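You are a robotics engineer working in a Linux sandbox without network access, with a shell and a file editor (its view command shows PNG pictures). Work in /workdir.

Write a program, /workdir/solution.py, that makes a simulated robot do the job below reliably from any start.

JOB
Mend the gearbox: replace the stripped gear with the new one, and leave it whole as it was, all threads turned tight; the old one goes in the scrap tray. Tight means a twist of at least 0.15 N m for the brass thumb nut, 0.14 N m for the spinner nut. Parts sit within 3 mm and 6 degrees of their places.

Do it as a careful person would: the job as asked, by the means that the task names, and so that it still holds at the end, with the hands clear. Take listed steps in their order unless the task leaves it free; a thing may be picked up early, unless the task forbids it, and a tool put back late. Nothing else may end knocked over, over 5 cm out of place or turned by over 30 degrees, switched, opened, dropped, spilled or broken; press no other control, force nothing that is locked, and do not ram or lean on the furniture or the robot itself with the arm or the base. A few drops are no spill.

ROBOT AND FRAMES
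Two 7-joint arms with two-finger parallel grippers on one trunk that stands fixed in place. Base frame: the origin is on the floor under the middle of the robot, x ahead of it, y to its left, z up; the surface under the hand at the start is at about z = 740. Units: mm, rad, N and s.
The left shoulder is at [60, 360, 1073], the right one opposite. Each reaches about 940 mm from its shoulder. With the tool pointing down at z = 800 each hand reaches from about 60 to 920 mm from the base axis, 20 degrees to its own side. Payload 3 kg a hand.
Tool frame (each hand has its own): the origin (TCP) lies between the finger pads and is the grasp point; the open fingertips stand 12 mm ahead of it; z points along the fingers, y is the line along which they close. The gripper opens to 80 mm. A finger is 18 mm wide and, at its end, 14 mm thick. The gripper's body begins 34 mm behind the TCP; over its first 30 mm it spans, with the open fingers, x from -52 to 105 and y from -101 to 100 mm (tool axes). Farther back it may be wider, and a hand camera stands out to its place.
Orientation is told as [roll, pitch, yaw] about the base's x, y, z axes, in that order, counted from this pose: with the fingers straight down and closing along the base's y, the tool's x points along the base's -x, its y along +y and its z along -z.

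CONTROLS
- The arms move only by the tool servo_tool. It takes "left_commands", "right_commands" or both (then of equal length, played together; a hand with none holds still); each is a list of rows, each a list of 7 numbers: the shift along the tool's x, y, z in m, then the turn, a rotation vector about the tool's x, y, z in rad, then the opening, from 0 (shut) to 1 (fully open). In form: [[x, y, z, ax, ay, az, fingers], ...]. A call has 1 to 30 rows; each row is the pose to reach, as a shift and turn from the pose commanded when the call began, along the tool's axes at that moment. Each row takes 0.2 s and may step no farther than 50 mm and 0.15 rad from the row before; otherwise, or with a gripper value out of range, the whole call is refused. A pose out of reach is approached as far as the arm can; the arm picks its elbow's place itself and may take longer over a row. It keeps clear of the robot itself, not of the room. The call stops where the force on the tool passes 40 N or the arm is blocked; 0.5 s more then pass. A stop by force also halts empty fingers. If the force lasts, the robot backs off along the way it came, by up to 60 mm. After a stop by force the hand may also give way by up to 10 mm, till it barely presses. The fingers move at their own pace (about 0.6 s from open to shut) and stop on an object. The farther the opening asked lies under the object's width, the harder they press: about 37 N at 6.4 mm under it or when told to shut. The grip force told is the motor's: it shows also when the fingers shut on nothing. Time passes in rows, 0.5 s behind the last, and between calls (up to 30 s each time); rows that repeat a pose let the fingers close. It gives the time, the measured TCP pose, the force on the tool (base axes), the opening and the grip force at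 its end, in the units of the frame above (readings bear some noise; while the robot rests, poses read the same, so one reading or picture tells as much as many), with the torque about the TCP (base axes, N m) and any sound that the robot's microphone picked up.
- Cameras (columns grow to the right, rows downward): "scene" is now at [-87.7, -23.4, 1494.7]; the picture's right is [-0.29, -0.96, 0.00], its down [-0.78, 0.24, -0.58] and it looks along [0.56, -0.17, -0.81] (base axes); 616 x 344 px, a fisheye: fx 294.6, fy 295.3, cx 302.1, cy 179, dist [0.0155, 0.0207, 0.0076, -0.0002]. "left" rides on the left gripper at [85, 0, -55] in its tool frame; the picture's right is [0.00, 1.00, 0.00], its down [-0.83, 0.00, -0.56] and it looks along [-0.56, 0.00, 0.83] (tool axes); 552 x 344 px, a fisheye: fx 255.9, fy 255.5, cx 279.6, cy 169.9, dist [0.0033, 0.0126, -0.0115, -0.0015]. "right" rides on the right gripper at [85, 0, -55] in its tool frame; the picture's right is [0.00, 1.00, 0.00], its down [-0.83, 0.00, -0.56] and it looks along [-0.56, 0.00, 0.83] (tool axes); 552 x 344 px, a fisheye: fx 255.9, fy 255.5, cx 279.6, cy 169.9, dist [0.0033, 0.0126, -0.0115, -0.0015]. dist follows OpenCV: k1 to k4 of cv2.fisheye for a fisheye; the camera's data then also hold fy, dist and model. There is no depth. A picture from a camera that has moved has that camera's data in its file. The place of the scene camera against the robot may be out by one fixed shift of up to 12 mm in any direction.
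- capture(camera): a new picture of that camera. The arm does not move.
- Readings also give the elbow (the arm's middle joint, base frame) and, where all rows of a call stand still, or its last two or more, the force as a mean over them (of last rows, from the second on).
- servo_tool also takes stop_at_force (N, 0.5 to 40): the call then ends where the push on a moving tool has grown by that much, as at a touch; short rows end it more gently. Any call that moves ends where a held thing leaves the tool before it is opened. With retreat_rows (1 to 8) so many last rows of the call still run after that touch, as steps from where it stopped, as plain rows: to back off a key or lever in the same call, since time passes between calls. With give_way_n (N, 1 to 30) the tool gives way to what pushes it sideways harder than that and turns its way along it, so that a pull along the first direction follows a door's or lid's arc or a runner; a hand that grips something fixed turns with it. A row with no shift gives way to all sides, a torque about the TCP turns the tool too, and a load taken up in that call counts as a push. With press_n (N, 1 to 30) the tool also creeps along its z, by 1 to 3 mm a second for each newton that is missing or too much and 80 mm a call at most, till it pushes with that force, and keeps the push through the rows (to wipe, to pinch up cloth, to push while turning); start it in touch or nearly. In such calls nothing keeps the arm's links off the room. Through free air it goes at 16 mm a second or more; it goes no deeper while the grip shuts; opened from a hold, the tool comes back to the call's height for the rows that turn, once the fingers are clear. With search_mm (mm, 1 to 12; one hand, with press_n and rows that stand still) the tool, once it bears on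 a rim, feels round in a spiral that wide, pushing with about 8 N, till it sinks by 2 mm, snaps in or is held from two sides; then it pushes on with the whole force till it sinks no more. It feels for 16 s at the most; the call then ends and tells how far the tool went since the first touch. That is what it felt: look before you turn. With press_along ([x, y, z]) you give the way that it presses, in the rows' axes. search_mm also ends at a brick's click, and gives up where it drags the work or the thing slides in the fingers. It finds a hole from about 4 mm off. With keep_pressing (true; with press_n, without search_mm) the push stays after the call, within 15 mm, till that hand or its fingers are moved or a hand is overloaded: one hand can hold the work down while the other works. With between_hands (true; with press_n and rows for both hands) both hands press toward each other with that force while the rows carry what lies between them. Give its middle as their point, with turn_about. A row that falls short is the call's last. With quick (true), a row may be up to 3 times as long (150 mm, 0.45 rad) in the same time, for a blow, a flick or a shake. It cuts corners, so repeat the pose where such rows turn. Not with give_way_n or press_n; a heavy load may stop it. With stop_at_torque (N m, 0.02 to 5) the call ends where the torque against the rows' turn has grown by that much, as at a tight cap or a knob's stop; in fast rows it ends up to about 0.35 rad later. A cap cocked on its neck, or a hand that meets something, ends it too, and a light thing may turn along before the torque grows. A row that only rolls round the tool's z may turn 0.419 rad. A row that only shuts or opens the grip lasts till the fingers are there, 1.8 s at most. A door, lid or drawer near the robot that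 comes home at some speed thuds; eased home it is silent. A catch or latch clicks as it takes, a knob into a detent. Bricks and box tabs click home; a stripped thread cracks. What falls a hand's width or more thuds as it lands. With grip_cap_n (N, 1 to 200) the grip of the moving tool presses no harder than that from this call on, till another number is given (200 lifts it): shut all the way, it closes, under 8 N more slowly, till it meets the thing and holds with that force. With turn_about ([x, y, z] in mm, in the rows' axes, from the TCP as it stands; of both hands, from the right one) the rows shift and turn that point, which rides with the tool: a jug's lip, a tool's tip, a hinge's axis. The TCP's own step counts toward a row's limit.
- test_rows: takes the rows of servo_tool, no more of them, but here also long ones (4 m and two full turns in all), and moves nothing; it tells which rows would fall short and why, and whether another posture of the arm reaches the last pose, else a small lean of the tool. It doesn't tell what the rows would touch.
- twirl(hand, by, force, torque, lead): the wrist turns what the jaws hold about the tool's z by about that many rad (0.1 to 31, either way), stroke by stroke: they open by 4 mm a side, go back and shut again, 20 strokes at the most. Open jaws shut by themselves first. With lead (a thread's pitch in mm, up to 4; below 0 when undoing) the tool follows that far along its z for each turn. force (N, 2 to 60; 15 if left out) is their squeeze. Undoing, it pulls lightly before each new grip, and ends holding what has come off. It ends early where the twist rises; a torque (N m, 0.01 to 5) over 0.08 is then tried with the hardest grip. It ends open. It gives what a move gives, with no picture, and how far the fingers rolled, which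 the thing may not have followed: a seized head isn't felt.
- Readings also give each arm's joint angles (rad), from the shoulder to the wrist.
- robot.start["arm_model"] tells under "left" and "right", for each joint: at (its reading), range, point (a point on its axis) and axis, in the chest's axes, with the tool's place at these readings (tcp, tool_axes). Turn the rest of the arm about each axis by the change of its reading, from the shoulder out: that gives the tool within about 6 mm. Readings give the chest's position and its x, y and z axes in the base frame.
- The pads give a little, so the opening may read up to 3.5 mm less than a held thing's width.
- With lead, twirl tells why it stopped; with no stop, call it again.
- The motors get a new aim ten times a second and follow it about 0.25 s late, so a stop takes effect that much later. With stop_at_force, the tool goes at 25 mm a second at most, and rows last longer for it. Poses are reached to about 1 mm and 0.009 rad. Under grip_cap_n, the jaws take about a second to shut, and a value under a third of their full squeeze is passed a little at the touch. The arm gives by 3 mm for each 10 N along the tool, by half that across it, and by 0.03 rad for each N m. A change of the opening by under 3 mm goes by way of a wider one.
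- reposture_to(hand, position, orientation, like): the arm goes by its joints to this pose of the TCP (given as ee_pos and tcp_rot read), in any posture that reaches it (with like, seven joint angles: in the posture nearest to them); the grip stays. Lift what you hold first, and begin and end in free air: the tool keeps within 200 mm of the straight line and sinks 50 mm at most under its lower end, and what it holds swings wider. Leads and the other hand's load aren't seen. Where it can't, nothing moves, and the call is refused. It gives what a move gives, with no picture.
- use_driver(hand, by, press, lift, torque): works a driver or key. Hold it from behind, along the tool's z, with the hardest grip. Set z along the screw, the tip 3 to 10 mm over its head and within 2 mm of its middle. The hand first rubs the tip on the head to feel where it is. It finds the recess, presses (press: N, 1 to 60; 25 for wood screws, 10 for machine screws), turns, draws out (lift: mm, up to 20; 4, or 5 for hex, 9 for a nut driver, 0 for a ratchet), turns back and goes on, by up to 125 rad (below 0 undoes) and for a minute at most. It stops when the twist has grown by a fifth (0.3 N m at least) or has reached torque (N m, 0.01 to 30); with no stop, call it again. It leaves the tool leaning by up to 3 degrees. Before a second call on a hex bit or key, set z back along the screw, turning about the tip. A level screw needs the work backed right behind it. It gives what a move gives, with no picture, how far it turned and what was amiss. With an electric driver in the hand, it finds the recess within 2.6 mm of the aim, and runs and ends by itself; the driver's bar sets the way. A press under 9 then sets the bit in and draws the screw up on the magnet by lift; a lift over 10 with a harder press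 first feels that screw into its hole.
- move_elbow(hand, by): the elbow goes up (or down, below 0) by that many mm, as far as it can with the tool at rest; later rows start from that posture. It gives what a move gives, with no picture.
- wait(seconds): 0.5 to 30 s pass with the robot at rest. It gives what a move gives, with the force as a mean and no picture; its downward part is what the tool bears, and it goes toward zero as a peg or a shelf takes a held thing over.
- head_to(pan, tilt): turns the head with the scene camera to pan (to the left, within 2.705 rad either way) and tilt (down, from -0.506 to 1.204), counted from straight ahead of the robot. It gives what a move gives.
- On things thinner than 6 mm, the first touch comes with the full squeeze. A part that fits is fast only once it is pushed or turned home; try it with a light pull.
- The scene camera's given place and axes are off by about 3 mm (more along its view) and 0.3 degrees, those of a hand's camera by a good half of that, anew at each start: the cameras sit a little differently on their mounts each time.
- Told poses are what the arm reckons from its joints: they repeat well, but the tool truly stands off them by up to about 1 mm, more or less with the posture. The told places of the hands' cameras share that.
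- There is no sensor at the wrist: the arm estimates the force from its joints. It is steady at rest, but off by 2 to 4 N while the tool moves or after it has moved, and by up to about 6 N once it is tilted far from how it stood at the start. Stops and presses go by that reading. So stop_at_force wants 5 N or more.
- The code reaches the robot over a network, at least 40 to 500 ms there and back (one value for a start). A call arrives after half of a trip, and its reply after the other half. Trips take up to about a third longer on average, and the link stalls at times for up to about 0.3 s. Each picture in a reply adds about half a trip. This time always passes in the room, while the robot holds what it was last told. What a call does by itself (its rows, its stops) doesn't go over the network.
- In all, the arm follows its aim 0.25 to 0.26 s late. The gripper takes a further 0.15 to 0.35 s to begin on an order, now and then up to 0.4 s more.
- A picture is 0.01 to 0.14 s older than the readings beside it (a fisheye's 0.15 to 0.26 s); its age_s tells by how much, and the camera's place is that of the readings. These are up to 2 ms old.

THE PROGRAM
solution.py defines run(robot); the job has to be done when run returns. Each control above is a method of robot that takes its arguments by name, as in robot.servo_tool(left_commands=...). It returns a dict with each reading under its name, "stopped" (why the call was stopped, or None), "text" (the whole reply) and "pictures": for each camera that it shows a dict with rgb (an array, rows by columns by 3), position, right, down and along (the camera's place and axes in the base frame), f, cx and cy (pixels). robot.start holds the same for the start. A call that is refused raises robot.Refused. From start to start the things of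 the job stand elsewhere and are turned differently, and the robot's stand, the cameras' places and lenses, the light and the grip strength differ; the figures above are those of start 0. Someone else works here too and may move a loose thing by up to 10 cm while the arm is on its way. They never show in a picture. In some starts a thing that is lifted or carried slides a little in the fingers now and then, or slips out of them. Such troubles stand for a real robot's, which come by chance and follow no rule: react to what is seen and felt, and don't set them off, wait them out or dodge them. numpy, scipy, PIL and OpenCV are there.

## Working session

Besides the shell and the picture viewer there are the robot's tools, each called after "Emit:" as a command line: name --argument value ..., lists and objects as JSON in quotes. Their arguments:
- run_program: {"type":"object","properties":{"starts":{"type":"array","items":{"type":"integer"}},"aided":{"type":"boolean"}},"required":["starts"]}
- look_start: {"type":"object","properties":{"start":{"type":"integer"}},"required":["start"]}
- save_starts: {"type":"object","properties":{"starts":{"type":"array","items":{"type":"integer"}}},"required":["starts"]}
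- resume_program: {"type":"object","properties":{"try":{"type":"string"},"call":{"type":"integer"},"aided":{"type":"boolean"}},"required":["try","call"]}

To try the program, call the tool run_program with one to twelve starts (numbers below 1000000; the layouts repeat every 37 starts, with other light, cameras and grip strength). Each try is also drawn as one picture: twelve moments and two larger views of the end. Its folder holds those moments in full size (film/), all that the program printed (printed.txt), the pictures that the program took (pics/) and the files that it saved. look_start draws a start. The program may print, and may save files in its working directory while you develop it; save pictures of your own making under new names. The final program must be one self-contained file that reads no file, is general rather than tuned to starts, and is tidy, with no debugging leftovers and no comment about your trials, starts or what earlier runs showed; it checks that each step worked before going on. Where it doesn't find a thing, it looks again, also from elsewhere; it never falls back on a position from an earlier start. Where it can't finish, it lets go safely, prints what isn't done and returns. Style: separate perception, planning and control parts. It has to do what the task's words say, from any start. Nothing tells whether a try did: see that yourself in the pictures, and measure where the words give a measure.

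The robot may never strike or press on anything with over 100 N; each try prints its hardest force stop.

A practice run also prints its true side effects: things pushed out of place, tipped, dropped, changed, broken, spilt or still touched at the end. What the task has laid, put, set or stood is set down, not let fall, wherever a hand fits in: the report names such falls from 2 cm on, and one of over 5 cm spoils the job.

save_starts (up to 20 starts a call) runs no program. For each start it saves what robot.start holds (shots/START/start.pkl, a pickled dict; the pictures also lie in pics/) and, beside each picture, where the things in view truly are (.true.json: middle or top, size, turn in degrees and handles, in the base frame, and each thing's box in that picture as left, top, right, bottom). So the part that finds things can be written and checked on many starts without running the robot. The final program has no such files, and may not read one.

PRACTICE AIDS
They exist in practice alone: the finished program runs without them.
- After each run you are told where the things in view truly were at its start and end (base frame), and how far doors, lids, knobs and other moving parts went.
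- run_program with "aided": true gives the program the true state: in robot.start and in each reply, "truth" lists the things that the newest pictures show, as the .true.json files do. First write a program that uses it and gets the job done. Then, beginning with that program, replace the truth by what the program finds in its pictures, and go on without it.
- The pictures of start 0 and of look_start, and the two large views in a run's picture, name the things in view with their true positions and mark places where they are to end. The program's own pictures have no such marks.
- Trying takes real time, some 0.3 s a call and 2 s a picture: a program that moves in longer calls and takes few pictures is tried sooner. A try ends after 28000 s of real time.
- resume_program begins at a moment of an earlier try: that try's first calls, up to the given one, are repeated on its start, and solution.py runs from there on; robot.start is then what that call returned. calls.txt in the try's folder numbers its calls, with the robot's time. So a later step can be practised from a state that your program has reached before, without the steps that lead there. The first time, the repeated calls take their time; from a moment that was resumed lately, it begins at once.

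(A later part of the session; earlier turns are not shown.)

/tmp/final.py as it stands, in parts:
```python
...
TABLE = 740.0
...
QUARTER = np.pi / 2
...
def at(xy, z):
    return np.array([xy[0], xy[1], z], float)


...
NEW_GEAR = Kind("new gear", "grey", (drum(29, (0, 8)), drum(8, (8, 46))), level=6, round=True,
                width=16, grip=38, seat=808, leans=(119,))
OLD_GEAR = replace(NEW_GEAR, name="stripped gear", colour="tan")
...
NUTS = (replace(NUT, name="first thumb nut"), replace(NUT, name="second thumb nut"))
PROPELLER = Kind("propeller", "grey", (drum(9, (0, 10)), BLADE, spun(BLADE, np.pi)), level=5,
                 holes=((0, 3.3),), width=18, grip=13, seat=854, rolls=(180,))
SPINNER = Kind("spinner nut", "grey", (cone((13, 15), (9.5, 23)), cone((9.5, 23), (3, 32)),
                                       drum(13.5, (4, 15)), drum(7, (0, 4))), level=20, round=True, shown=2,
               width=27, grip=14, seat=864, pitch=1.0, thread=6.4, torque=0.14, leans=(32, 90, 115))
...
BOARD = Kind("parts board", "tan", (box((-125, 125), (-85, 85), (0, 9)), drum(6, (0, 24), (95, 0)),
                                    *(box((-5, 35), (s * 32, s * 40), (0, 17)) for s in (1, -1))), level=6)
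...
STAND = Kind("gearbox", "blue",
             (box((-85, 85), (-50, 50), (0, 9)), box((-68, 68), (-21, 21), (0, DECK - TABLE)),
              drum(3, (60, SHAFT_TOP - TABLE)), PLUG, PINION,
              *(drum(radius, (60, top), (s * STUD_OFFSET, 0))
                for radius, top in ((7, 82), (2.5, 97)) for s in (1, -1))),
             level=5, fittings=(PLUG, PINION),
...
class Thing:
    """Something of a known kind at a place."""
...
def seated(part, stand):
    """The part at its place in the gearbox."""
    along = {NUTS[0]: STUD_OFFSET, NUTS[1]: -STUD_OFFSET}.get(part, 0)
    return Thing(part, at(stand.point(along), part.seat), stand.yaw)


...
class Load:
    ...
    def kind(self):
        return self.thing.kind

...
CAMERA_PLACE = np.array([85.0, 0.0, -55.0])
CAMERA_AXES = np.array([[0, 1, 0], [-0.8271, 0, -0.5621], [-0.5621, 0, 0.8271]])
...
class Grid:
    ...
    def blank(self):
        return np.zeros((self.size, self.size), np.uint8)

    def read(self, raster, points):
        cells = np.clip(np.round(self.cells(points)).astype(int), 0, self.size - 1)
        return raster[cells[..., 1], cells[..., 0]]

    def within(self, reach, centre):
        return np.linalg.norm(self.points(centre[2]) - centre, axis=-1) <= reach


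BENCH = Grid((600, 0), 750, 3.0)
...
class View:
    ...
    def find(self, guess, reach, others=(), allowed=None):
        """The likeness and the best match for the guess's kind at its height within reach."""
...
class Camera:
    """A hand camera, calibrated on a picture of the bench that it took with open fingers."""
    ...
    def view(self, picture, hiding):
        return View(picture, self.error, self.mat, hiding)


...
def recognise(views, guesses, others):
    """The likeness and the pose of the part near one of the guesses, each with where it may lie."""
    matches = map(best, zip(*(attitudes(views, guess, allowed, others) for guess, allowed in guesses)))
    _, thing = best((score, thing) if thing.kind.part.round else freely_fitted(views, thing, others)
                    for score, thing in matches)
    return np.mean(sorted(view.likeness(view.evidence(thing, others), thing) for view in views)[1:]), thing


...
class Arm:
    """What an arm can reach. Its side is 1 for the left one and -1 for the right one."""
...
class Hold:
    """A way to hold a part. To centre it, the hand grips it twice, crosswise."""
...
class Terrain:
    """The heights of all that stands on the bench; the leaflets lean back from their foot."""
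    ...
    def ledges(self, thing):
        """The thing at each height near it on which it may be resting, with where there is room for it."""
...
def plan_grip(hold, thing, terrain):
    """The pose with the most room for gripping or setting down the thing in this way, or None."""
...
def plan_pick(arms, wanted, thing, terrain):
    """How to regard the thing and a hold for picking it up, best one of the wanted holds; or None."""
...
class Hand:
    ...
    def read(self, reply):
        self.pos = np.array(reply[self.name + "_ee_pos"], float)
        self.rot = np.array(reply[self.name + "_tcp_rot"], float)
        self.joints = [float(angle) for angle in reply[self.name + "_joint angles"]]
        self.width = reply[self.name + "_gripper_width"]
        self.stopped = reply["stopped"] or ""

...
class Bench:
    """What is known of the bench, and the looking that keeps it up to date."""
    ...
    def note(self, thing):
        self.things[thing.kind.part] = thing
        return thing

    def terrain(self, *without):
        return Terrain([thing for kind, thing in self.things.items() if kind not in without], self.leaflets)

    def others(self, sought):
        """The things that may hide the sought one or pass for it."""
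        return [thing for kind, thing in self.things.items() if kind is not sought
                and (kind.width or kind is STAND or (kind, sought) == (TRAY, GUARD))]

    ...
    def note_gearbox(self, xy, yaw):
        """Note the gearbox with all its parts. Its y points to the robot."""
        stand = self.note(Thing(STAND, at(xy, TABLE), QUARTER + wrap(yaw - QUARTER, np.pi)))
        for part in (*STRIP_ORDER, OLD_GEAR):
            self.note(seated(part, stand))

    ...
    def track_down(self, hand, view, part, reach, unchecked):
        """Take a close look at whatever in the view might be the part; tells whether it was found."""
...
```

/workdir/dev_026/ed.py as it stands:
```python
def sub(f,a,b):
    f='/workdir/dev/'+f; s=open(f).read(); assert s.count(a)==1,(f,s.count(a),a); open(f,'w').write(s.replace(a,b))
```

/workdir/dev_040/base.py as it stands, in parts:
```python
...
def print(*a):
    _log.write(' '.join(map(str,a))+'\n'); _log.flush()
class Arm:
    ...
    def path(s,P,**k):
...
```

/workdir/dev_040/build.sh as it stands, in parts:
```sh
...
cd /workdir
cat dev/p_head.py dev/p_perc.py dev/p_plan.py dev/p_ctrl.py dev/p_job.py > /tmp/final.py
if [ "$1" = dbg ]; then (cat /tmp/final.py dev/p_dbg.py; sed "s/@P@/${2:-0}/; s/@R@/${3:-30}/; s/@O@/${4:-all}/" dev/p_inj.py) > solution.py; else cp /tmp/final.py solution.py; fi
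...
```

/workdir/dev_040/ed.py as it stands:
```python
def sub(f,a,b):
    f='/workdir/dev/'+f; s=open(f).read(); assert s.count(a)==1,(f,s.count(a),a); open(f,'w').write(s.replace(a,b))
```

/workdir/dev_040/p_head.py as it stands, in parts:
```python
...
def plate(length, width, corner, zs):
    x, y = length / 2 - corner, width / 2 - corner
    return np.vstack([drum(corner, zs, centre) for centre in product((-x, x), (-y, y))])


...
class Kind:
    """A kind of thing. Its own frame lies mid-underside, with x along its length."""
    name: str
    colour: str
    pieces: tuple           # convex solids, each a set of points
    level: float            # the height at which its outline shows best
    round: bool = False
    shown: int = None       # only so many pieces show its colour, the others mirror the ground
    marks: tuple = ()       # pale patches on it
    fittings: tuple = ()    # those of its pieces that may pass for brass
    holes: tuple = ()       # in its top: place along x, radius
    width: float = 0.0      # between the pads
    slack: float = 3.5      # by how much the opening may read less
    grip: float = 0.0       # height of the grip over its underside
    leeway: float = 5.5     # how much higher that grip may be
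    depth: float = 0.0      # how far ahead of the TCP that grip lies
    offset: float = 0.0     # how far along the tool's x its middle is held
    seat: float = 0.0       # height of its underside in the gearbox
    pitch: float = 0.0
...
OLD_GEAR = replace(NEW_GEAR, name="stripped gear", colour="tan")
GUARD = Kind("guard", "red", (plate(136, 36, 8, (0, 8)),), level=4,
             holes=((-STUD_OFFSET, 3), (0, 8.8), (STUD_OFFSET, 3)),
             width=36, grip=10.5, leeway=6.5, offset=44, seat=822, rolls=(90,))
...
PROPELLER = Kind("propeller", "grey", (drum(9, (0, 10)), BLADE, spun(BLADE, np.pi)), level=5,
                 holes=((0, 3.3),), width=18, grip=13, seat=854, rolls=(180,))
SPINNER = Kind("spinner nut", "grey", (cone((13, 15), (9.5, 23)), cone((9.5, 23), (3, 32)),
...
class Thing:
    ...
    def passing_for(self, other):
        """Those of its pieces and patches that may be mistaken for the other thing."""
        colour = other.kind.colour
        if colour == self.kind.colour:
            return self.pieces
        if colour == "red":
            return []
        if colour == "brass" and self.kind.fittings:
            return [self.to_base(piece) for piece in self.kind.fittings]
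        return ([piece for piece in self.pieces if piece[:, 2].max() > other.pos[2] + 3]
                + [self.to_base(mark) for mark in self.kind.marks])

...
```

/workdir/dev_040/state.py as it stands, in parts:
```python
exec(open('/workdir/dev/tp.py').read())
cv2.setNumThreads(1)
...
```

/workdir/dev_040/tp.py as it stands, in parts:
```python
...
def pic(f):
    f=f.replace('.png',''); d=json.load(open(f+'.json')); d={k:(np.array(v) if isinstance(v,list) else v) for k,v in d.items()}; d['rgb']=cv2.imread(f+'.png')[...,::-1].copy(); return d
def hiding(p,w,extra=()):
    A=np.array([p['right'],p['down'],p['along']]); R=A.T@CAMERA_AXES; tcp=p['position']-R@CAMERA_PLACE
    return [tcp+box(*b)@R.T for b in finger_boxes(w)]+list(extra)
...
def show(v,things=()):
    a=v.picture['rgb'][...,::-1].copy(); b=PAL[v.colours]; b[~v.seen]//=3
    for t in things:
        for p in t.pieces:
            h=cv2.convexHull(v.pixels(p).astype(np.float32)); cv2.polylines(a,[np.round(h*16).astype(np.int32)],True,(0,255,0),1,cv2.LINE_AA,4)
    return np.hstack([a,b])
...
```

View /tmp/a.png

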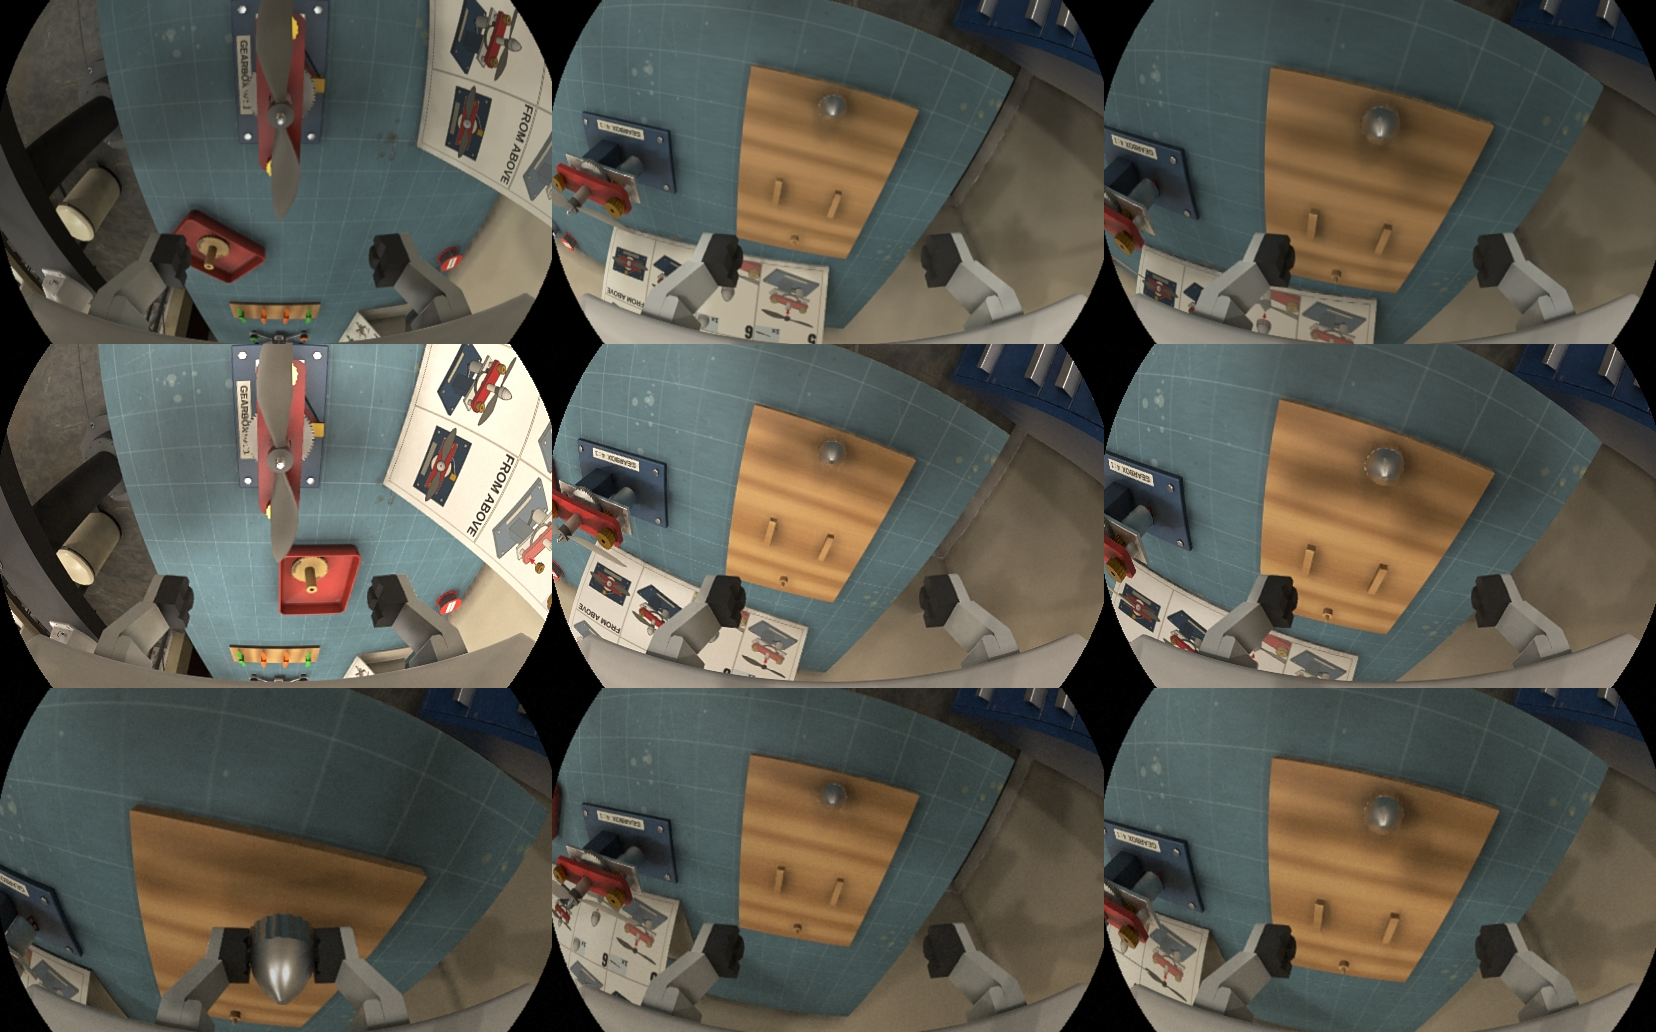

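```bash
cd /workdir && cat > /tmp/r27.py <<'E'
exec(open('/workdir/dev/tp.py').read())
D='runs/042_start27/pics/'
cam=Camera(pic(D+'002_left'),80)
def V(n): 
    p=pic(D+f'{n:03d}_left'); return cam.view(p,hiding(p,80))
v=V(512)
l,board=v.find(Thing(BOARD,at((780,540),TABLE)),200); print(l,board.pos,board.yaw)
l,prop=v.find(Thing(PROPELLER,at((750,520),749)),100); print(l,prop.pos,prop.yaw)
l,sp=v.find(Thing(SPINNER,at((690,520),749)),60,[prop]); print(l,sp.pos,sp.yaw)
for n in (480,499,512,514):
    v=V(n)
    for oth in ([prop,sp],[sp]):
        g=Thing(NUTS[1],at((731,473),747))
        l,t=v.find(g,60,oth); print(n,len(oth),round(l,2),t.pos)
views=[V(n) for n in (488,492,496)]
ter=Terrain([board,prop,sp],BENCH.blank())
for oth in ([prop,sp],[sp]):
    g=Thing(NUTS[1],at((731,473),747))
    l,t=recognise(views,[*ter.ledges(g)],oth); print(l,t.pos,np.degrees(t.yaw),np.degrees(t.kind.lean))
    cv2.imwrite(f'/tmp/c{len(oth)}.png',np.vstack([show(v,[t,prop]) for v in views]))
pickle.dump((board.pos,board.yaw,prop.pos,prop.yaw,sp.pos),open('/tmp/s27.pkl','wb'))
E
python3 /tmp/r27.py
```

```text
0.9120888113975525 [782.74 514.11 740.  ] -0.008726646259971648
0.9054533243179321 [744.47 515.49 749.  ] -1.4573499254152653
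0.6562929153442383 [677.89 513.   749.  ] 0.0
480 2 0.28 [732.96 472.26 747.  ]
480 1 0.33 [732.83 472.13 747.  ]
499 2 0.34 [732.38 472.13 747.  ]
499 1 0.42 [731.13 472.56 747.  ]
512 2 0.6 [734.96 470.51 747.  ]
512 1 0.73 [734.49 471.   747.  ]
514 2 0.67 [732.47 472.49 747.  ]
514 1 0.72 [732.49 472.51 747.  ]
0.8920846581459045 [730.4 470.6 749. ] 330.0 90.0
0.9190908968448639 [730.4 470.6 749. ] 330.0 90.0
```

```bash
cd /workdir && cat > /tmp/r27b.py <<'E'
exec(open('/workdir/dev/tp.py').read())
D='runs/042_start27/pics/'
cam=Camera(pic(D+'002_left'),80)
def V(n): 
    p=pic(D+f'{n:03d}_left'); return cam.view(p,hiding(p,80))
fs=sorted(int(f.split('/')[-1].split('_')[0]) for f in glob.glob(D+'*_left.png'))
for n in fs:
    if n==0: continue
    v=V(n)
    l,board=v.find(Thing(BOARD,at((780,540),TABLE)),200)
    l2,prop=v.find(Thing(PROPELLER,at((750,520),749)),100)
    A=v.axes; R=A.T@CAMERA_AXES; tcp=v.picture['position']-R@CAMERA_PLACE
    print(n,tcp,'board',round(l,2),board.pos[:2],round(np.degrees(board.yaw),1),'prop',round(l2,2),prop.pos[:2],round(np.degrees(prop.yaw),1))
E
python3 /tmp/r27b.py
```

```text
2 [ 629.49  219.92 1127.43] board 0.99 [780.   514.86] -0.5 prop 0.35 [810.29 596.  ] -3.0
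8 [779.54 515.48 928.01] board 1.0 [780.22 513.26] 0.0 prop 0.0 [668.65 489.35] -80.5
11 [684.6  248.67 949.31] board 0.98 [780. 512.] 0.0 prop 0.29 [803.8  589.86] -2.5
57 [678.35 512.91 801.95] board 0.38 [781.26 512.63] -0.5 prop 0.26 [743.92 526.33] -54.0
74 [741.17 513.23 801.91] board 0.83 [782.11 513.26] -0.5 prop 0.51 [740.5  490.83] -91.5
124 [677.   574.57 802.98] board 0.86 [780.85 515.37] 0.0 prop 0.77 [740.75 515.  ] -89.5
172 [676.29 452.79 802.26] board 0.0 [741.26 554.3 ] -89.5 prop 0.42 [711.08 483.  ] -55.0
175 [779.91 513.32 927.41] board 0.9 [778.33 513.26] 0.0 prop 0.97 [740.14 513.67] -88.5
191 [795.21 496.25 800.13] board 0.5 [782.11 511.37] 0.0 prop 0.75 [740.5  511.67] -89.0
204 [720.09  14.95 926.95] board 0.0 [852.16 429.92] 65.0 prop 0.0 [819.56 434.15] -87.5
220 [720.53  15.68 927.05] board 0.0 [989.91 522.75] 17.0 prop 0.17 [798.61 408.18] -69.5
244 [644.69 114.97 927.8 ] board 0.61 [779.23 517.72] 0.0 prop 0.57 [750.9  506.71] 82.0
247 [662.36 107.55 878.12] board 0.0 [780.   518.21] 1.5 prop 0.0 [760.6  423.27] 21.5
269 [794.86 539.63 927.85] board 0.76 [781.48 516.63] 0.0 prop 0.97 [741.49 514.97] -88.5
272 [794.73 522.61 867.48] board 0.74 [780.85 516.63] 0.0 prop 0.96 [741.17 514.5 ] -88.5
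284 [752.99 417.7  928.48] board 0.72 [781.48 516.  ] 0.0 prop 0.85 [742.46 513.96] -89.5
287 [755.05 405.69 876.88] board 0.76 [781.48 514.52] 0.0 prop 0.95 [742.   515.09] -88.5
291 [722.73 510.55 877.35] board 0.74 [782.74 514.52] -0.5 prop 0.94 [742.42 514.33] -89.0
295 [829.65 485.33 877.41] board 0.7 [782.52 515.37] 0.0 prop 0.88 [741.51 514.44] -88.5
299 [753.34 416.74 927.58] board 0.76 [780.85 514.74] -0.5 prop 0.95 [741.49 515.49] -89.0
302 [794.07 478.14 876.81] board 0.77 [781.48 513.48] 0.0 prop 0.97 [742.   514.59] -88.5
306 [752.13 579.48 877.58] board 0.73 [781.48 514.52] 0.0 prop 0.96 [741.56 513.81] -88.5
310 [831.9  556.99 876.38] board 0.7 [782.74 516.  ] 0.0 prop 0.81 [742.51 516.  ] -88.5
319 [795.48 496.13 804.55] board 0.48 [782.11 513.48] 0.0 prop 0.73 [741.33 512.08] -88.5
327 [795.48 540.11 927.83] board 0.76 [781.48 516.63] 0.0 prop 0.96 [741.49 514.97] -88.5
330 [794.74 522.25 866.92] board 0.74 [780.22 517.26] 0.0 prop 0.95 [741.17 514.92] -88.5
354 [676.09 573.3  927.67] board 0.89 [780.63 513.26] 0.0 prop 0.92 [740.38 513.83] -89.0
357 [693.02 563.22 863.92] board 0.88 [781.89 514.74] 0.0 prop 0.9 [742.45 514.66] -88.5
378 [666.06 249.21 928.48] board 0.89 [780.78 514.34] -0.5 prop 0.89 [741.26 515.26] -89.0
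382 [659.66 243.43 814.68] board 0.0 [648.  478.6] -71.0 prop 0.0 [676.33 427.52] -58.5
386 [659.26 262.65 815.09] board 0.0 [886.27 487.37] -14.5 prop 0.0 [788.19 419.67] -13.5
390 [675.27 252.14 828.65] board 0.0 [742.05 557.08] -90.5 prop 0.22 [665.33 536.  ] -11.5
394 [684.2  263.67 854.77] board 0.0 [743.88 557.32] -91.5 prop 0.0 [685.59 468.03] -88.0
440 [674.09 452.68 927.82] board 0.9 [779.37 512.63] -0.5 prop 0.9 [740.31 513.74] -89.0
443 [689.09 438.78 863.96] board 0.9 [782.11 513.26] 0.0 prop 0.91 [741.58 513.92] -89.0
452 [675.11 452.84 927.59] board 0.9 [780.63 513.26] -0.5 prop 0.9 [741.44 514.87] -89.0
456 [703.78 467.   815.17] board 0.86 [782.96 515.15] 0.5 prop 0.94 [742.83 515.33] -88.5
460 [697.44 485.2  815.19] board 0.86 [784.63 514.74] 0.0 prop 0.88 [744.75 514.33] -89.0
464 [716.   480.98 814.89] board 0.8 [784.41 513.89] -0.5 prop 0.95 [742.42 513.67] -88.5
468 [725.61 473.78 867.66] board 0.88 [780.22 514.74] -0.5 prop 0.91 [740.33 514.75] -89.0
480 [684.48 363.59 928.29] board 0.9 [783.33 514.  ] -0.5 prop 0.87 [743.22 516.  ] -89.5
483 [683.81 363.34 927.62] board 0.56 [782.11 516.  ] 0.0 prop 0.45 [745.61 513.85] 89.0
485 [823.77 363.17 977.9 ] board 0.91 [781.4  515.35] 0.0 prop 0.97 [742.63 516.83] -87.5
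488 [727.48 463.96 814.66] board 0.86 [781.48 514.52] 0.5 prop 0.92 [742.   514.92] -88.0
492 [722.42 481.08 815.55] board 0.89 [784.22 514.52] -0.5 prop 0.82 [744.75 516.  ] -89.5
496 [740.   477.65 815.33] board 0.83 [785.26 513.89] -0.5 prop 0.87 [741.58 515.17] -85.5
499 [689.09 360.23 927.28] board 0.9 [782.01 514.01] -0.5 prop 0.88 [742. 516.] -89.0
512 [730.79 471.05 927.92] board 0.91 [782.74 514.11] -0.5 prop 0.91 [744.47 515.49] -83.5
514 [731.07 471.65 927.33] board 0.91 [782.11 517.04] 0.0 prop 0.97 [743.67 516.67] -83.5
516 [842.11 467.23 978.18] board 0.9 [782.11 514.74] 0.0 prop 0.98 [744.87 516.  ] -83.0
518 [841.24 467.6  977.6 ] board 0.89 [784.64 515.36] 0.0 prop 0.95 [745.34 515.34] -83.0
520 [730.29 610.18 977.94] board 0.9 [780.15 514.72] -0.5 prop 0.94 [742.6 515.4] -83.0
522 [730.68 612.01 977.93] board 0.9 [784.63 517.26] 0.0 prop 0.97 [745.38 517.24] -83.5
524 [591.54 469.61 978.28] board 0.91 [781.58 514.42] 0.0 prop 0.83 [743.46 515.62] -83.5
526 [591.79 470.62 978.18] board 0.0 [744.22 556.82] 90.5 prop 0.0 [711.74 438.86] -68.0
528 [731.98 331.16 976.93] board 0.91 [781.11 513.11] 0.0 prop 0.92 [743.96 515.4 ] -83.5
531 [730.9  331.24 978.17] board 0.89 [784.8 516. ] 0.0 prop 0.96 [744.64 517.36] -83.0
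533 [ 629.39  220.35 1127.8 ] board 0.92 [781.14 513.73] -0.5 prop 0.88 [744.2  514.51] -83.0
```

```bash
cd /workdir && cat > /tmp/r27c.py <<'E'
exec(open('/workdir/dev/tp.py').read())
D='runs/042_start27/pics/'
cam=Camera(pic(D+'002_left'),80)
def V(n): 
    p=pic(D+f'{n:03d}_left'); return cam.view(p,hiding(p,80))
b=Bench([])
b.table=BENCH.within(400,at((750,400),TABLE))
b.note_gearbox((799,249),QUARTER)
for k in (SPINNER,PROPELLER,NUTS[1],OLD_GEAR): del b.things[k]
b.note(seated(NEW_GEAR,b.things[STAND]))
b.note(Thing(BOARD,at((780.2,513.3),TABLE),0))
b.note(Thing(PROPELLER,at((740.2,513.3),749),-QUARTER))
b.note(Thing(SPINNER,at((678.2,513.3),749)))
b.note(Thing(NUTS[1],at((730.5,470.6),749)))
def ex(hand,guess,terrain): print('   examine',guess.pos); return False
b.examine=ex
for n in (480,483,485,512,514,516,518,520,522,524,528,531,533):
    v=V(n); print(n)
    b.track_down(None,v,NUTS[1],260,b.table.copy())
    print('  ',v.find(Thing(NUTS[1],at((731,473),747)),20,b.others(NUTS[1]))[0])
views=[V(n) for n in (488,492,496)]
ter=b.terrain(NUTS[1])
for vs in ((456,460,464),(488,492,496)):
    views=[V(n) for n in vs]
    g=Thing(NUTS[1],at((731,473) if vs[0]>470 else (705,475),747))
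    l,t=recognise(views,[*ter.ledges(g)],b.others(NUTS[1])); print(l,t.pos,np.degrees(t.yaw),np.degrees(t.kind.lean))
    cv2.imwrite(f'/tmp/c{vs[0]}.png',np.vstack([show(v,[t,b.things[PROPELLER]]) for v in views]))
cv2.imwrite('/tmp/d.png',np.hstack([cv2.imread('/tmp/c456.png')[:,:552],cv2.imread('/tmp/c488.png')]))
E
python3 /tmp/r27c.py; sed -n '380,428p' runs/042_start27/calls.txt
```

```text
480
   0.0
483
   0.0
485
   examine [729.7 474.  747. ]
   0.4389597773551941
512
   0.0
514
   0.0
516
   0.0
518
   0.0
520
   0.0
522
   0.0
524
   0.0
528
   0.0
531
   0.0
533
   0.0
0.9873644411563873 [706.2 476.8 749. ] 0.0 0.0
0.8835369944572449 [731.  470.6 755. ] 0.0 180.0
380 788.2 s servo_tool
381 791.6 s servo_tool
382 803.7 s twirl
383 805.1 s servo_tool
384 806.1 s servo_tool
385 807.3 s servo_tool
386 809.6 s servo_tool
387 810.5 s servo_tool
388 811.3 s servo_tool
389 812.3 s servo_tool
390 813.6 s servo_tool
391 816.0 s servo_tool
392 816.1 s capture
393 818.5 s servo_tool
394 819.9 s servo_tool
395 820.0 s capture
396 821.6 s servo_tool
397 823.0 s servo_tool
398 825.0 s servo_tool
399 826.2 s servo_tool
400 827.0 s servo_tool
401 827.8 s servo_tool
402 829.6 s servo_tool
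403 831.1 s servo_tool
404 831.2 s capture
405 834.5 s servo_tool
406 836.1 s servo_tool
407 836.1 s capture
408 837.8 s servo_tool
409 841.6 s servo_tool
410 843.1 s servo_tool
411 843.2 s capture
412 844.9 s servo_tool
413 848.7 s servo_tool
414 850.3 s servo_tool
415 850.3 s capture
416 852.6 s servo_tool
417 857.2 s servo_tool
418 858.5 s servo_tool
419 858.6 s capture
420 860.2 s servo_tool
421 861.6 s servo_tool
422 863.6 s servo_tool
423 864.6 s servo_tool
424 865.8 s servo_tool
425 868.7 s servo_tool
426 871.0 s servo_tool
427 872.6 s wait
428 873.9 s servo_tool
```

View /tmp/d.png

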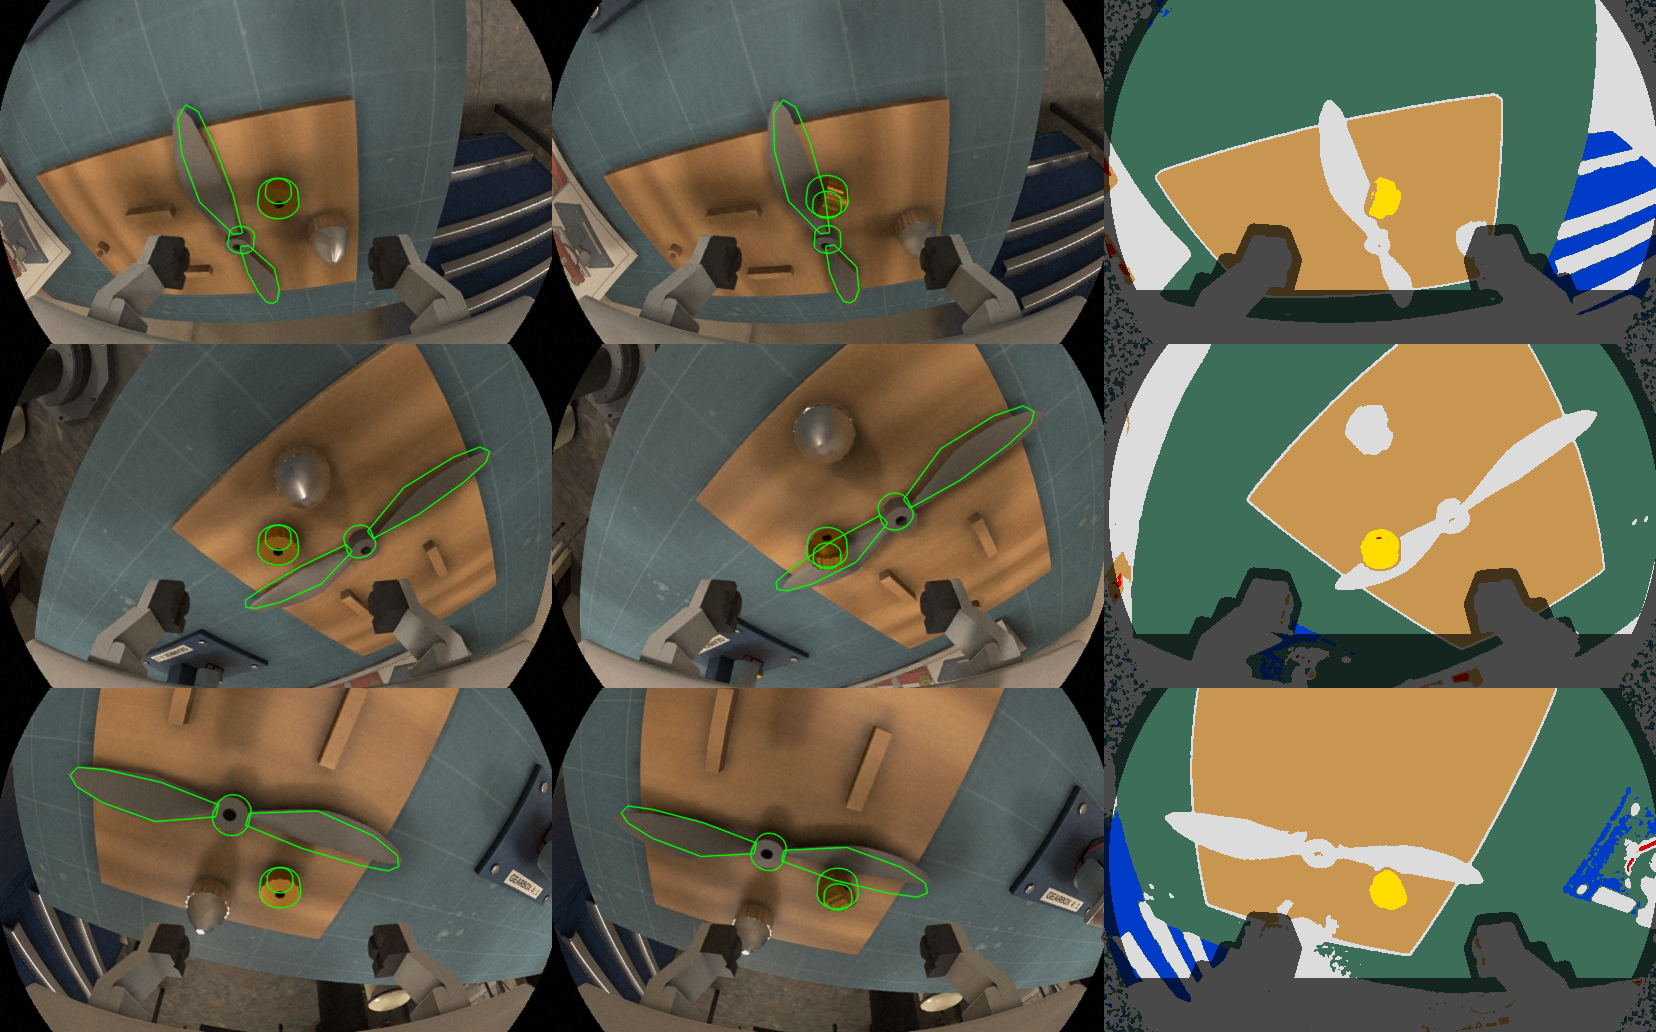

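```bash
cd /workdir && python3 - <<'E'
import sys; sys.path.insert(0,'/workdir/dev')
from ed import sub
sub('p_head.py','''    fittings: tuple = ()    # those of its pieces that may pass for brass
''','''    fittings: tuple = None  # those of its pieces that may pass for brass, unless any of them may
''')
sub('p_head.py','''GUARD = Kind("guard", "red", (plate(136, 36, 8, (0, 8)),), level=4,
''','''GUARD = Kind("guard", "red", (plate(136, 36, 8, (0, 8)),), level=4, fittings=(),
''')
sub('p_head.py','''                 holes=((0, 3.3),), width=18,''','''                 fittings=(), holes=((0, 3.3),), width=18,''')
sub('p_head.py','''        if colour == "brass" and self.kind.fittings:''','''        if colour == "brass" and self.kind.fittings is not None:''')
E
cat >> /tmp/r27c.py <<'E'
arms=[Arm(1,(60,360,1073)),Arm(-1,(60,-360,1073))]
pick=plan_pick(arms,[Hold(arms[0],centred=True)],t,ter); print(pick and (pick[0].kind.lean,pick[1]))
if pick: print(plan_grip(pick[1],pick[0],ter))
E
python3 /tmp/r27c.py; cat dev/build.sh; ls dev
```

```text
480
   examine [732.9  471.73 747.  ]
   0.33243468403816223
483
   0.0
485
   examine [729.5 474.  747. ]
   0.6644591689109802
512
   examine [734.5  470.62 747.  ]
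   0.7340529561042786
514
   examine [732.5 472.6 747. ]
   0.7211959362030029
516
   0.0
518
   examine [732.17 472.27 747.  ]
   0.7908831834793091
520
   examine [731.88 470.22 747.  ]
   0.7878026962280273
522
   examine [732.9  471.34 747.  ]
   0.318930983543396
524
   examine [733.89 471.44 747.  ]
   0.8191994428634644
528
   examine [732.11 471.46 747.  ]
   0.3765055537223816
531
   examine [731.84 474.66 747.  ]
   0.8348504304885864
533
   0.0
0.9873644411563873 [706.2 476.8 749. ] 0.0 0.0
0.8835369944572449 [731.  470.6 755. ] 0.0 180.0
(np.float64(3.141592653589793), Hold(arm=Arm(side=1, shoulder=(60, 360, 1073)), pitch=np.float64(0.9773843811168246), centred=False, turn=0.0))
Pose(pos=array([728.04, 465.61, 771.  ]), yaw=np.float64(-2.105568257035373), pitch=np.float64(0.9773843811168246), roll=0.0)
#!/bin/sh
# build.sh [dbg [p_slip maxrow only]]
cd /workdir
cat dev/p_head.py dev/p_perc.py dev/p_plan.py dev/p_ctrl.py dev/p_job.py > /tmp/final.py
if [ "$1" = dbg ]; then (cat /tmp/final.py dev/p_dbg.py; sed "s/@P@/${2:-0}/; s/@R@/${3:-30}/; s/@O@/${4:-all}/" dev/p_inj.py) > solution.py; else cp /tmp/final.py solution.py; fi
python3 -m py_compile solution.py && python3 -m pyflakes solution.py 2>/dev/null
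wc -l solution.py
base.py
build.sh
cam.py
caps.py
drags.py
e1.py
e2.py
e3.py
e4.py
e5.py
e6.py
e7.py
e8.py
ed.py
ev.sh
evalex.py
evalm.py
falls.py
final_042.py
j1.py
mont.py
overlay.py
p_ctrl.py
p_dbg.py
p_head.py
p_inj.py
p_job.py
p_perc.py
p_plan.py
p_test.py
short.py
state.py
strokes.py
tp.py
triples.py
truth.py
x1.py
x2.py
```

```bash
cd /workdir && awk '$1>=385 && $1<=480' runs/042_start34/calls.txt | awk '{printf "%s:%s:%s  ", $1,$2,substr($4,1,3)} END{print ""}'; echo; awk '$1>=385' runs/042_start31/calls.txt | awk '{printf "%s:%s:%s  ", $1,$2,substr($4,1,3)} END{print ""}'; ls runs/042_start34/film; cat dev/dbg*.py | head -150
```

```text
385:869.5:ser  386:870.6:ser  387:871.8:ser  388:875.0:ser  389:875.7:ser  390:878.5:ser  391:879.2:ser  392:884.2:ser  393:887.0:ser  394:887.8:ser  395:892.6:ser  396:895.3:ser  397:896.1:ser  398:900.9:ser  399:903.8:ser  400:904.5:ser  401:909.5:ser  402:912.3:ser  403:913.0:ser  404:918.0:ser  405:920.8:ser  406:921.5:ser  407:926.3:ser  408:929.1:ser  409:929.9:ser  410:934.8:ser  411:937.6:ser  412:938.4:ser  413:943.8:ser  414:946.5:ser  415:947.3:ser  416:952.7:ser  417:952.8:cap  418:955.3:ser  419:957.2:ser  420:958.0:ser  421:958.7:ser  422:959.9:ser  423:961.7:ser  424:961.7:cap  425:962.9:ser  426:964.2:ser  427:964.3:cap  428:965.9:ser  429:967.0:ser  430:969.8:ser  431:970.8:ser  432:972.1:ser  433:975.1:ser  434:981.6:ser  435:983.1:ser  436:985.4:ser  437:986.2:ser  438:987.0:ser  439:987.7:ser  440:990.5:ser  441:991.3:ser  442:996.3:ser  443:999.9:ser  444:1004.4:ser  445:1007.2:ser  446:1012.3:ser  447:1016.0:ser  448:1020.6:ser  449:1024.1:ser  450:1028.5:ser  451:1031.3:ser  452:1036.2:ser  453:1039.0:ser  454:1045.2:ser  455:1048.7:ser  456:1054.0:ser  457:1056.8:ser  458:1061.3:ser  459:1064.1:ser  460:1067.7:ser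  461:1079.9:twi  462:1081.2:ser  463:1082.3:ser  464:1083.7:ser  465:1085.9:ser  466:1086.7:ser  467:1087.5:ser  468:1088.6:ser  469:1089.4:ser  470:1091.6:ser  471:1091.6:cap  472:1092.7:ser  473:1092.8:cap  474:1097.5:ser  

385:964.8:ser  386:966.2:ser  387:968.5:ser  388:969.4:ser  389:970.4:ser  390:971.6:ser  391:972.6:ser  392:975.0:ser  393:975.2:cap  394:976.6:ser  395:976.9:cap  396:980.9:ser  
00_0s.png
01_48s.png
02_99s.png
03_128s.png
04_187s.png
05_266s.png
06_373s.png
07_517s.png
08_715s.png
09_840s.png
10_985s.png
11_1098s.pngcat: 'dev/dbg*.py': No such file or directory
```

```bash
cd /workdir && awk '$1>=335 && $1<=392' runs/042_start34/calls.txt | awk '{printf "%s:%.1f:%s  ", $1,$2-p,substr($4,1,3); p=$2} END{print ""}'; echo; awk '$1>=423' runs/042_start34/calls.txt | awk '{printf "%s:%.1f:%s  ", $1,$2-p,substr($4,1,3); p=$2} END{print ""}'; cat dev/p_dbg.py dev/p_inj.py; cat dev/ev.sh
```

```text
335:749.4:ser  336:0.9:ser  337:1.2:ser  338:2.3:ser  339:0.7:ser  340:0.8:ser  341:1.7:ser  342:1.7:ser  343:0.0:cap  344:4.2:ser  345:0.0:cap  346:1.2:ser  347:1.4:ser  348:0.0:cap  349:1.6:ser  350:1.2:ser  351:2.8:ser  352:0.9:ser  353:1.4:ser  354:3.2:ser  355:6.4:ser  356:1.5:ser  357:2.4:ser  358:0.8:ser  359:0.7:ser  360:0.8:ser  361:2.9:ser  362:0.7:ser  363:4.8:ser  364:3.0:ser  365:4.4:ser  366:3.5:ser  367:5.1:ser  368:2.7:ser  369:4.4:ser  370:2.9:ser  371:4.2:ser  372:3.6:ser  373:5.3:ser  374:2.9:ser  375:4.5:ser  376:3.5:ser  377:5.0:ser  378:3.5:ser  379:4.6:ser  380:1.1:ser  381:1.2:ser  382:0.9:ser  383:2.1:ser  384:1.0:ser  385:2.5:ser  386:1.1:ser  387:1.2:ser  388:3.2:ser  389:0.7:ser  390:2.8:ser  391:0.7:ser  392:5.0:ser  

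423:961.7:ser  424:0.0:cap  425:1.2:ser  426:1.3:ser  427:0.1:cap  428:1.6:ser  429:1.1:ser  430:2.8:ser  431:1.0:ser  432:1.3:ser  433:3.0:ser  434:6.5:ser  435:1.5:ser  436:2.3:ser  437:0.8:ser  438:0.8:ser  439:0.7:ser  440:2.8:ser  441:0.8:ser  442:5.0:ser  443:3.6:ser  444:4.5:ser  445:2.8:ser  446:5.1:ser  447:3.7:ser  448:4.6:ser  449:3.5:ser  450:4.4:ser  451:2.8:ser  452:4.9:ser  453:2.8:ser  454:6.2:ser  455:3.5:ser  456:5.3:ser  457:2.8:ser  458:4.5:ser  459:2.8:ser  460:3.6:ser  461:12.2:twi  462:1.3:ser  463:1.1:ser  464:1.4:ser  465:2.2:ser  466:0.8:ser  467:0.8:ser  468:1.1:ser  469:0.8:ser  470:2.2:ser  471:0.0:cap  472:1.1:ser  473:0.1:cap  474:4.7:ser  


import json as _json
np.set_printoptions(precision=2, suppress=True, linewidth=220)
_log = open('log.txt', 'w'); _meta = open('meta.jsonl', 'w'); _last = {}
def LOG(*a):
    _log.write('%7.1f ' % _last.get('time', 0) + ' '.join(map(str, a)) + '\n'); _log.flush()
def TRUTH(name):
    return [t for t in _last.get('truth', []) if name in t['name'] and 'centre' in t]
class Spy:
    def __init__(s, r):
        s._r = r; s.start = r.start; s.Refused = r.Refused; _last.update(r.start); s.n = 0
    def __getattr__(s, name):
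        f = getattr(s._r, name)
        def call(**k):
            import sys
            o = f(**k); s.n += 1
            fr = sys._getframe(1); names = []
            while fr and len(names) < 12:
                names.append(fr.f_code.co_name); fr = fr.f_back
            names = [n for n in names if n not in ('play', 'servo', 'try_move', 'move', 'follow', 'fly', 'sink', '_servo', 'g', 'run', '_run', 'persist', 'mend')]
            if 'time' in o: _last.update({a: b for a, b in o.items() if a != 'truth'})
            if 'truth' in o: _last['truth'] = o['truth']
            h = k.get('hand') or k.get('camera') or ('right' if 'right_commands' in k else 'left')
            if name == 'capture':
                _meta.write(_json.dumps({'n': s.n, 'camera': h, 'by': names, **{a: b for a, b in _last.items() if a.endswith(('ee_pos', 'tcp_rot', 'width')) or a in ('truth', 'time')}}) + '\n'); _meta.flush()
                LOG('#%d' % s.n, 'capture', h, '<'.join(names[:4])); return o
            if name in ('test_rows', 'head_to'):
                LOG('#%d' % s.n, name, o.get('text', '')[:200].replace('\n', '|')); return o
            p = np.array(o[h + '_ee_pos']); near = ''
            if o[h + '_gripper_force'] > 3:
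                for t in o.get('truth', []):
                    if 'centre' in t and np.linalg.norm(np.array(t['centre']) - p) < 45 and 'board' not in t['name'] and 'tray' not in t['name']:
                        near += ' {%s %s y%.0f t%s}' % (t['name'].replace('slow flyer ', '').replace('brass thumb ', '')[:8], np.round(np.array(t['centre']) - p, 1), t['yaw'], t['tilt'])
            ex = {a: b for a, b in o.items() if not a.startswith(('left', 'right', 'chest', 'head', 'text', 'truth', 'pictures', 'time')) and b}
            if 'stopped' in ex: ex['stopped'] = ex['stopped'][:90]
            LOG('#%d' % s.n, '<'.join(names[:3]), h[0], p, o[h + '_tcp_rot'], 'F', o[h + '_wrist_force'], 'Tz', o[h + '_ft_torque'][2], 'w', o[h + '_gripper_width'], 'g%.0f' % o[h + '_gripper_force'],
                'j3 %.1f j7 %.1f' % (o[h + '_joint angles'][2], o[h + '_joint angles'][6]), near, ex or '')
            return o
        return call
_run = run
def run(robot):
    try:
        _run(Spy(robot))
    except Exception:
        import traceback; LOG(traceback.format_exc()); print(traceback.format_exc()[-600:])


# ---- practice harness: log decisions, and (with P_SLIP > 0) let parts go in mid-carry
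import sys as _sys
P_SLIP = float('@P@'); MAXROW = float('@R@'); ONLY = '@O@'
_rng = np.random.default_rng(); _inj = {'left': None, 'count': {}}
_KEY = {'first': 'thumb', 'second': 'thumb', 'spinner': 'spinner', 'new': 'new gear', 'stripped': 'stripped', 'guard': 'guard', 'propeller': 'slow flyer'}
def TR(part, near):
    T = TRUTH(_KEY[part.name.split()[0]])
    t = min(T, key=lambda t: distance(t['centre'], near), default=None)
    return t and (t['centre'], 'yaw', t['yaw'], 'tilt', t['tilt'])
def _wrap(cls, name, after):
    f = getattr(cls, name)
    def g(self, *a, **k):
        r = f(self, *a, **k); after(self, r, *a); return r
    setattr(cls, name, g)
def _ex(self, r, hand, guess, terrain):
    t = self.things[guess.kind]
    LOG('EXAMINE', guess.kind.name, guess.pos, r, *((t.pos, 'yaw %.0f lean %.0f' % (np.degrees(t.yaw), np.degrees(t.kind.lean + t.kind.roll)) + ' slope %.0f' % np.degrees(t.slope) + ' astray' * bool(t.kind.astray)) if r else ()), 'TRUE', TR(guess.kind, guess.pos))
_wrap(Bench, 'examine', _ex)
_wrap(Job, 'get_at', lambda s, r, part, w: LOG('GETAT', part.name, r[0].pos, 'lean %.0f' % np.degrees(r[0].kind.lean), 'lump' * bool(r[0].kind.slack > 4), 'side', r[1].arm.side, 'pitch %.0f' % np.degrees(r[1].pitch), 'turn %.0f' % np.degrees(r[1].turn)))
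_wrap(Job, 'make_room', lambda s, r, t: LOG('DRAG-ROOM made for', t.kind.name))
_wrap(Hand, 'drag', lambda s, r, poses: LOG('DRAG', poses[0], poses[-1].pos))
_wrap(Job, 'note_mishap', lambda s, r, part, m: LOG('MISHAP', m))
def _up(self, r, hand, thing):
    n = _inj['count'].get(thing.kind.part, 0)
    ok = not thing.kind.astray and n < 3 and (ONLY == 'all' or any(w in thing.kind.name for w in ONLY.split(',')))
    _inj['left'] = _rng.uniform(0, MAXROW) if ok and _rng.random() < P_SLIP else None
_wrap(Bench, 'take_up', _up)
def _servo(self, steps, **options):
    fr = _sys._getframe(1); names = []
    while fr: names.append(fr.f_code.co_name); fr = fr.f_back
    if self.load and _inj['left'] is not None and 'start_thread' not in names[:4] and self.opening == 0:
        w = 1.0 if 'carry' in names else 0.5
        k = int(_inj['left'] / w)
        if k < len(steps) and steps[k][0].pos[2] - self.load.hang(steps[k][0]) > TABLE + 12 and ('carry' in names or 'detach' in names or k + 5 < len(steps)):
            _inj['left'] = None; part = self.load.kind.part; _inj['count'][part] = _inj['count'].get(part, 0) + 1
            wide = min(self.load.kind.width + 5, 80)
            rest = (steps[k:] + steps[-1:] * 5)[:5]
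            LOG('INJECT', part.name, steps[k][0].pos, [n for n in names if n in ('detach', 'carry', 'lower', 'slide_on', 'start_thread')])
            load, self.load = self.load, None
            if k > 22: _servo0(self, steps[:k - 10], **options)
            _servo0(self, steps[(k - 10) * (k > 22):k] + [(p, wide + 1e-3 * i) for i, (p, _) in enumerate(rest)], **options)
            _servo0(self, [(self.aim, 0.0)] * 2)
            self.load = load; self.stopped = 'the held thing left the tool'; self.adopt_reading(); self.check_load()
            return
        _inj['left'] = max(0, _inj['left'] - w * len(steps))
    _servo0(self, steps, **options)
_servo0 = Hand.servo; Hand.servo = _servo
if P_SLIP: ATTEMPTS = 14
#!/bin/sh
# ev.sh run t0 t1
python3 /workdir/dev/short.py /workdir/runs/$1/log.txt ${2:-0} ${3:-99999} 'INJECT|EXAMINE|GETAT|DRAG' | sed -E 's/np\.float64//g; s/array//g; s/thumb nut/nut/; s/\.0,/,/g; s/\.0\]/]/g; s/.yaw., /y/; s/, .tilt., / t/; s/(\.[0-9])[0-9]+/\1/g' | cut -c1-150
```

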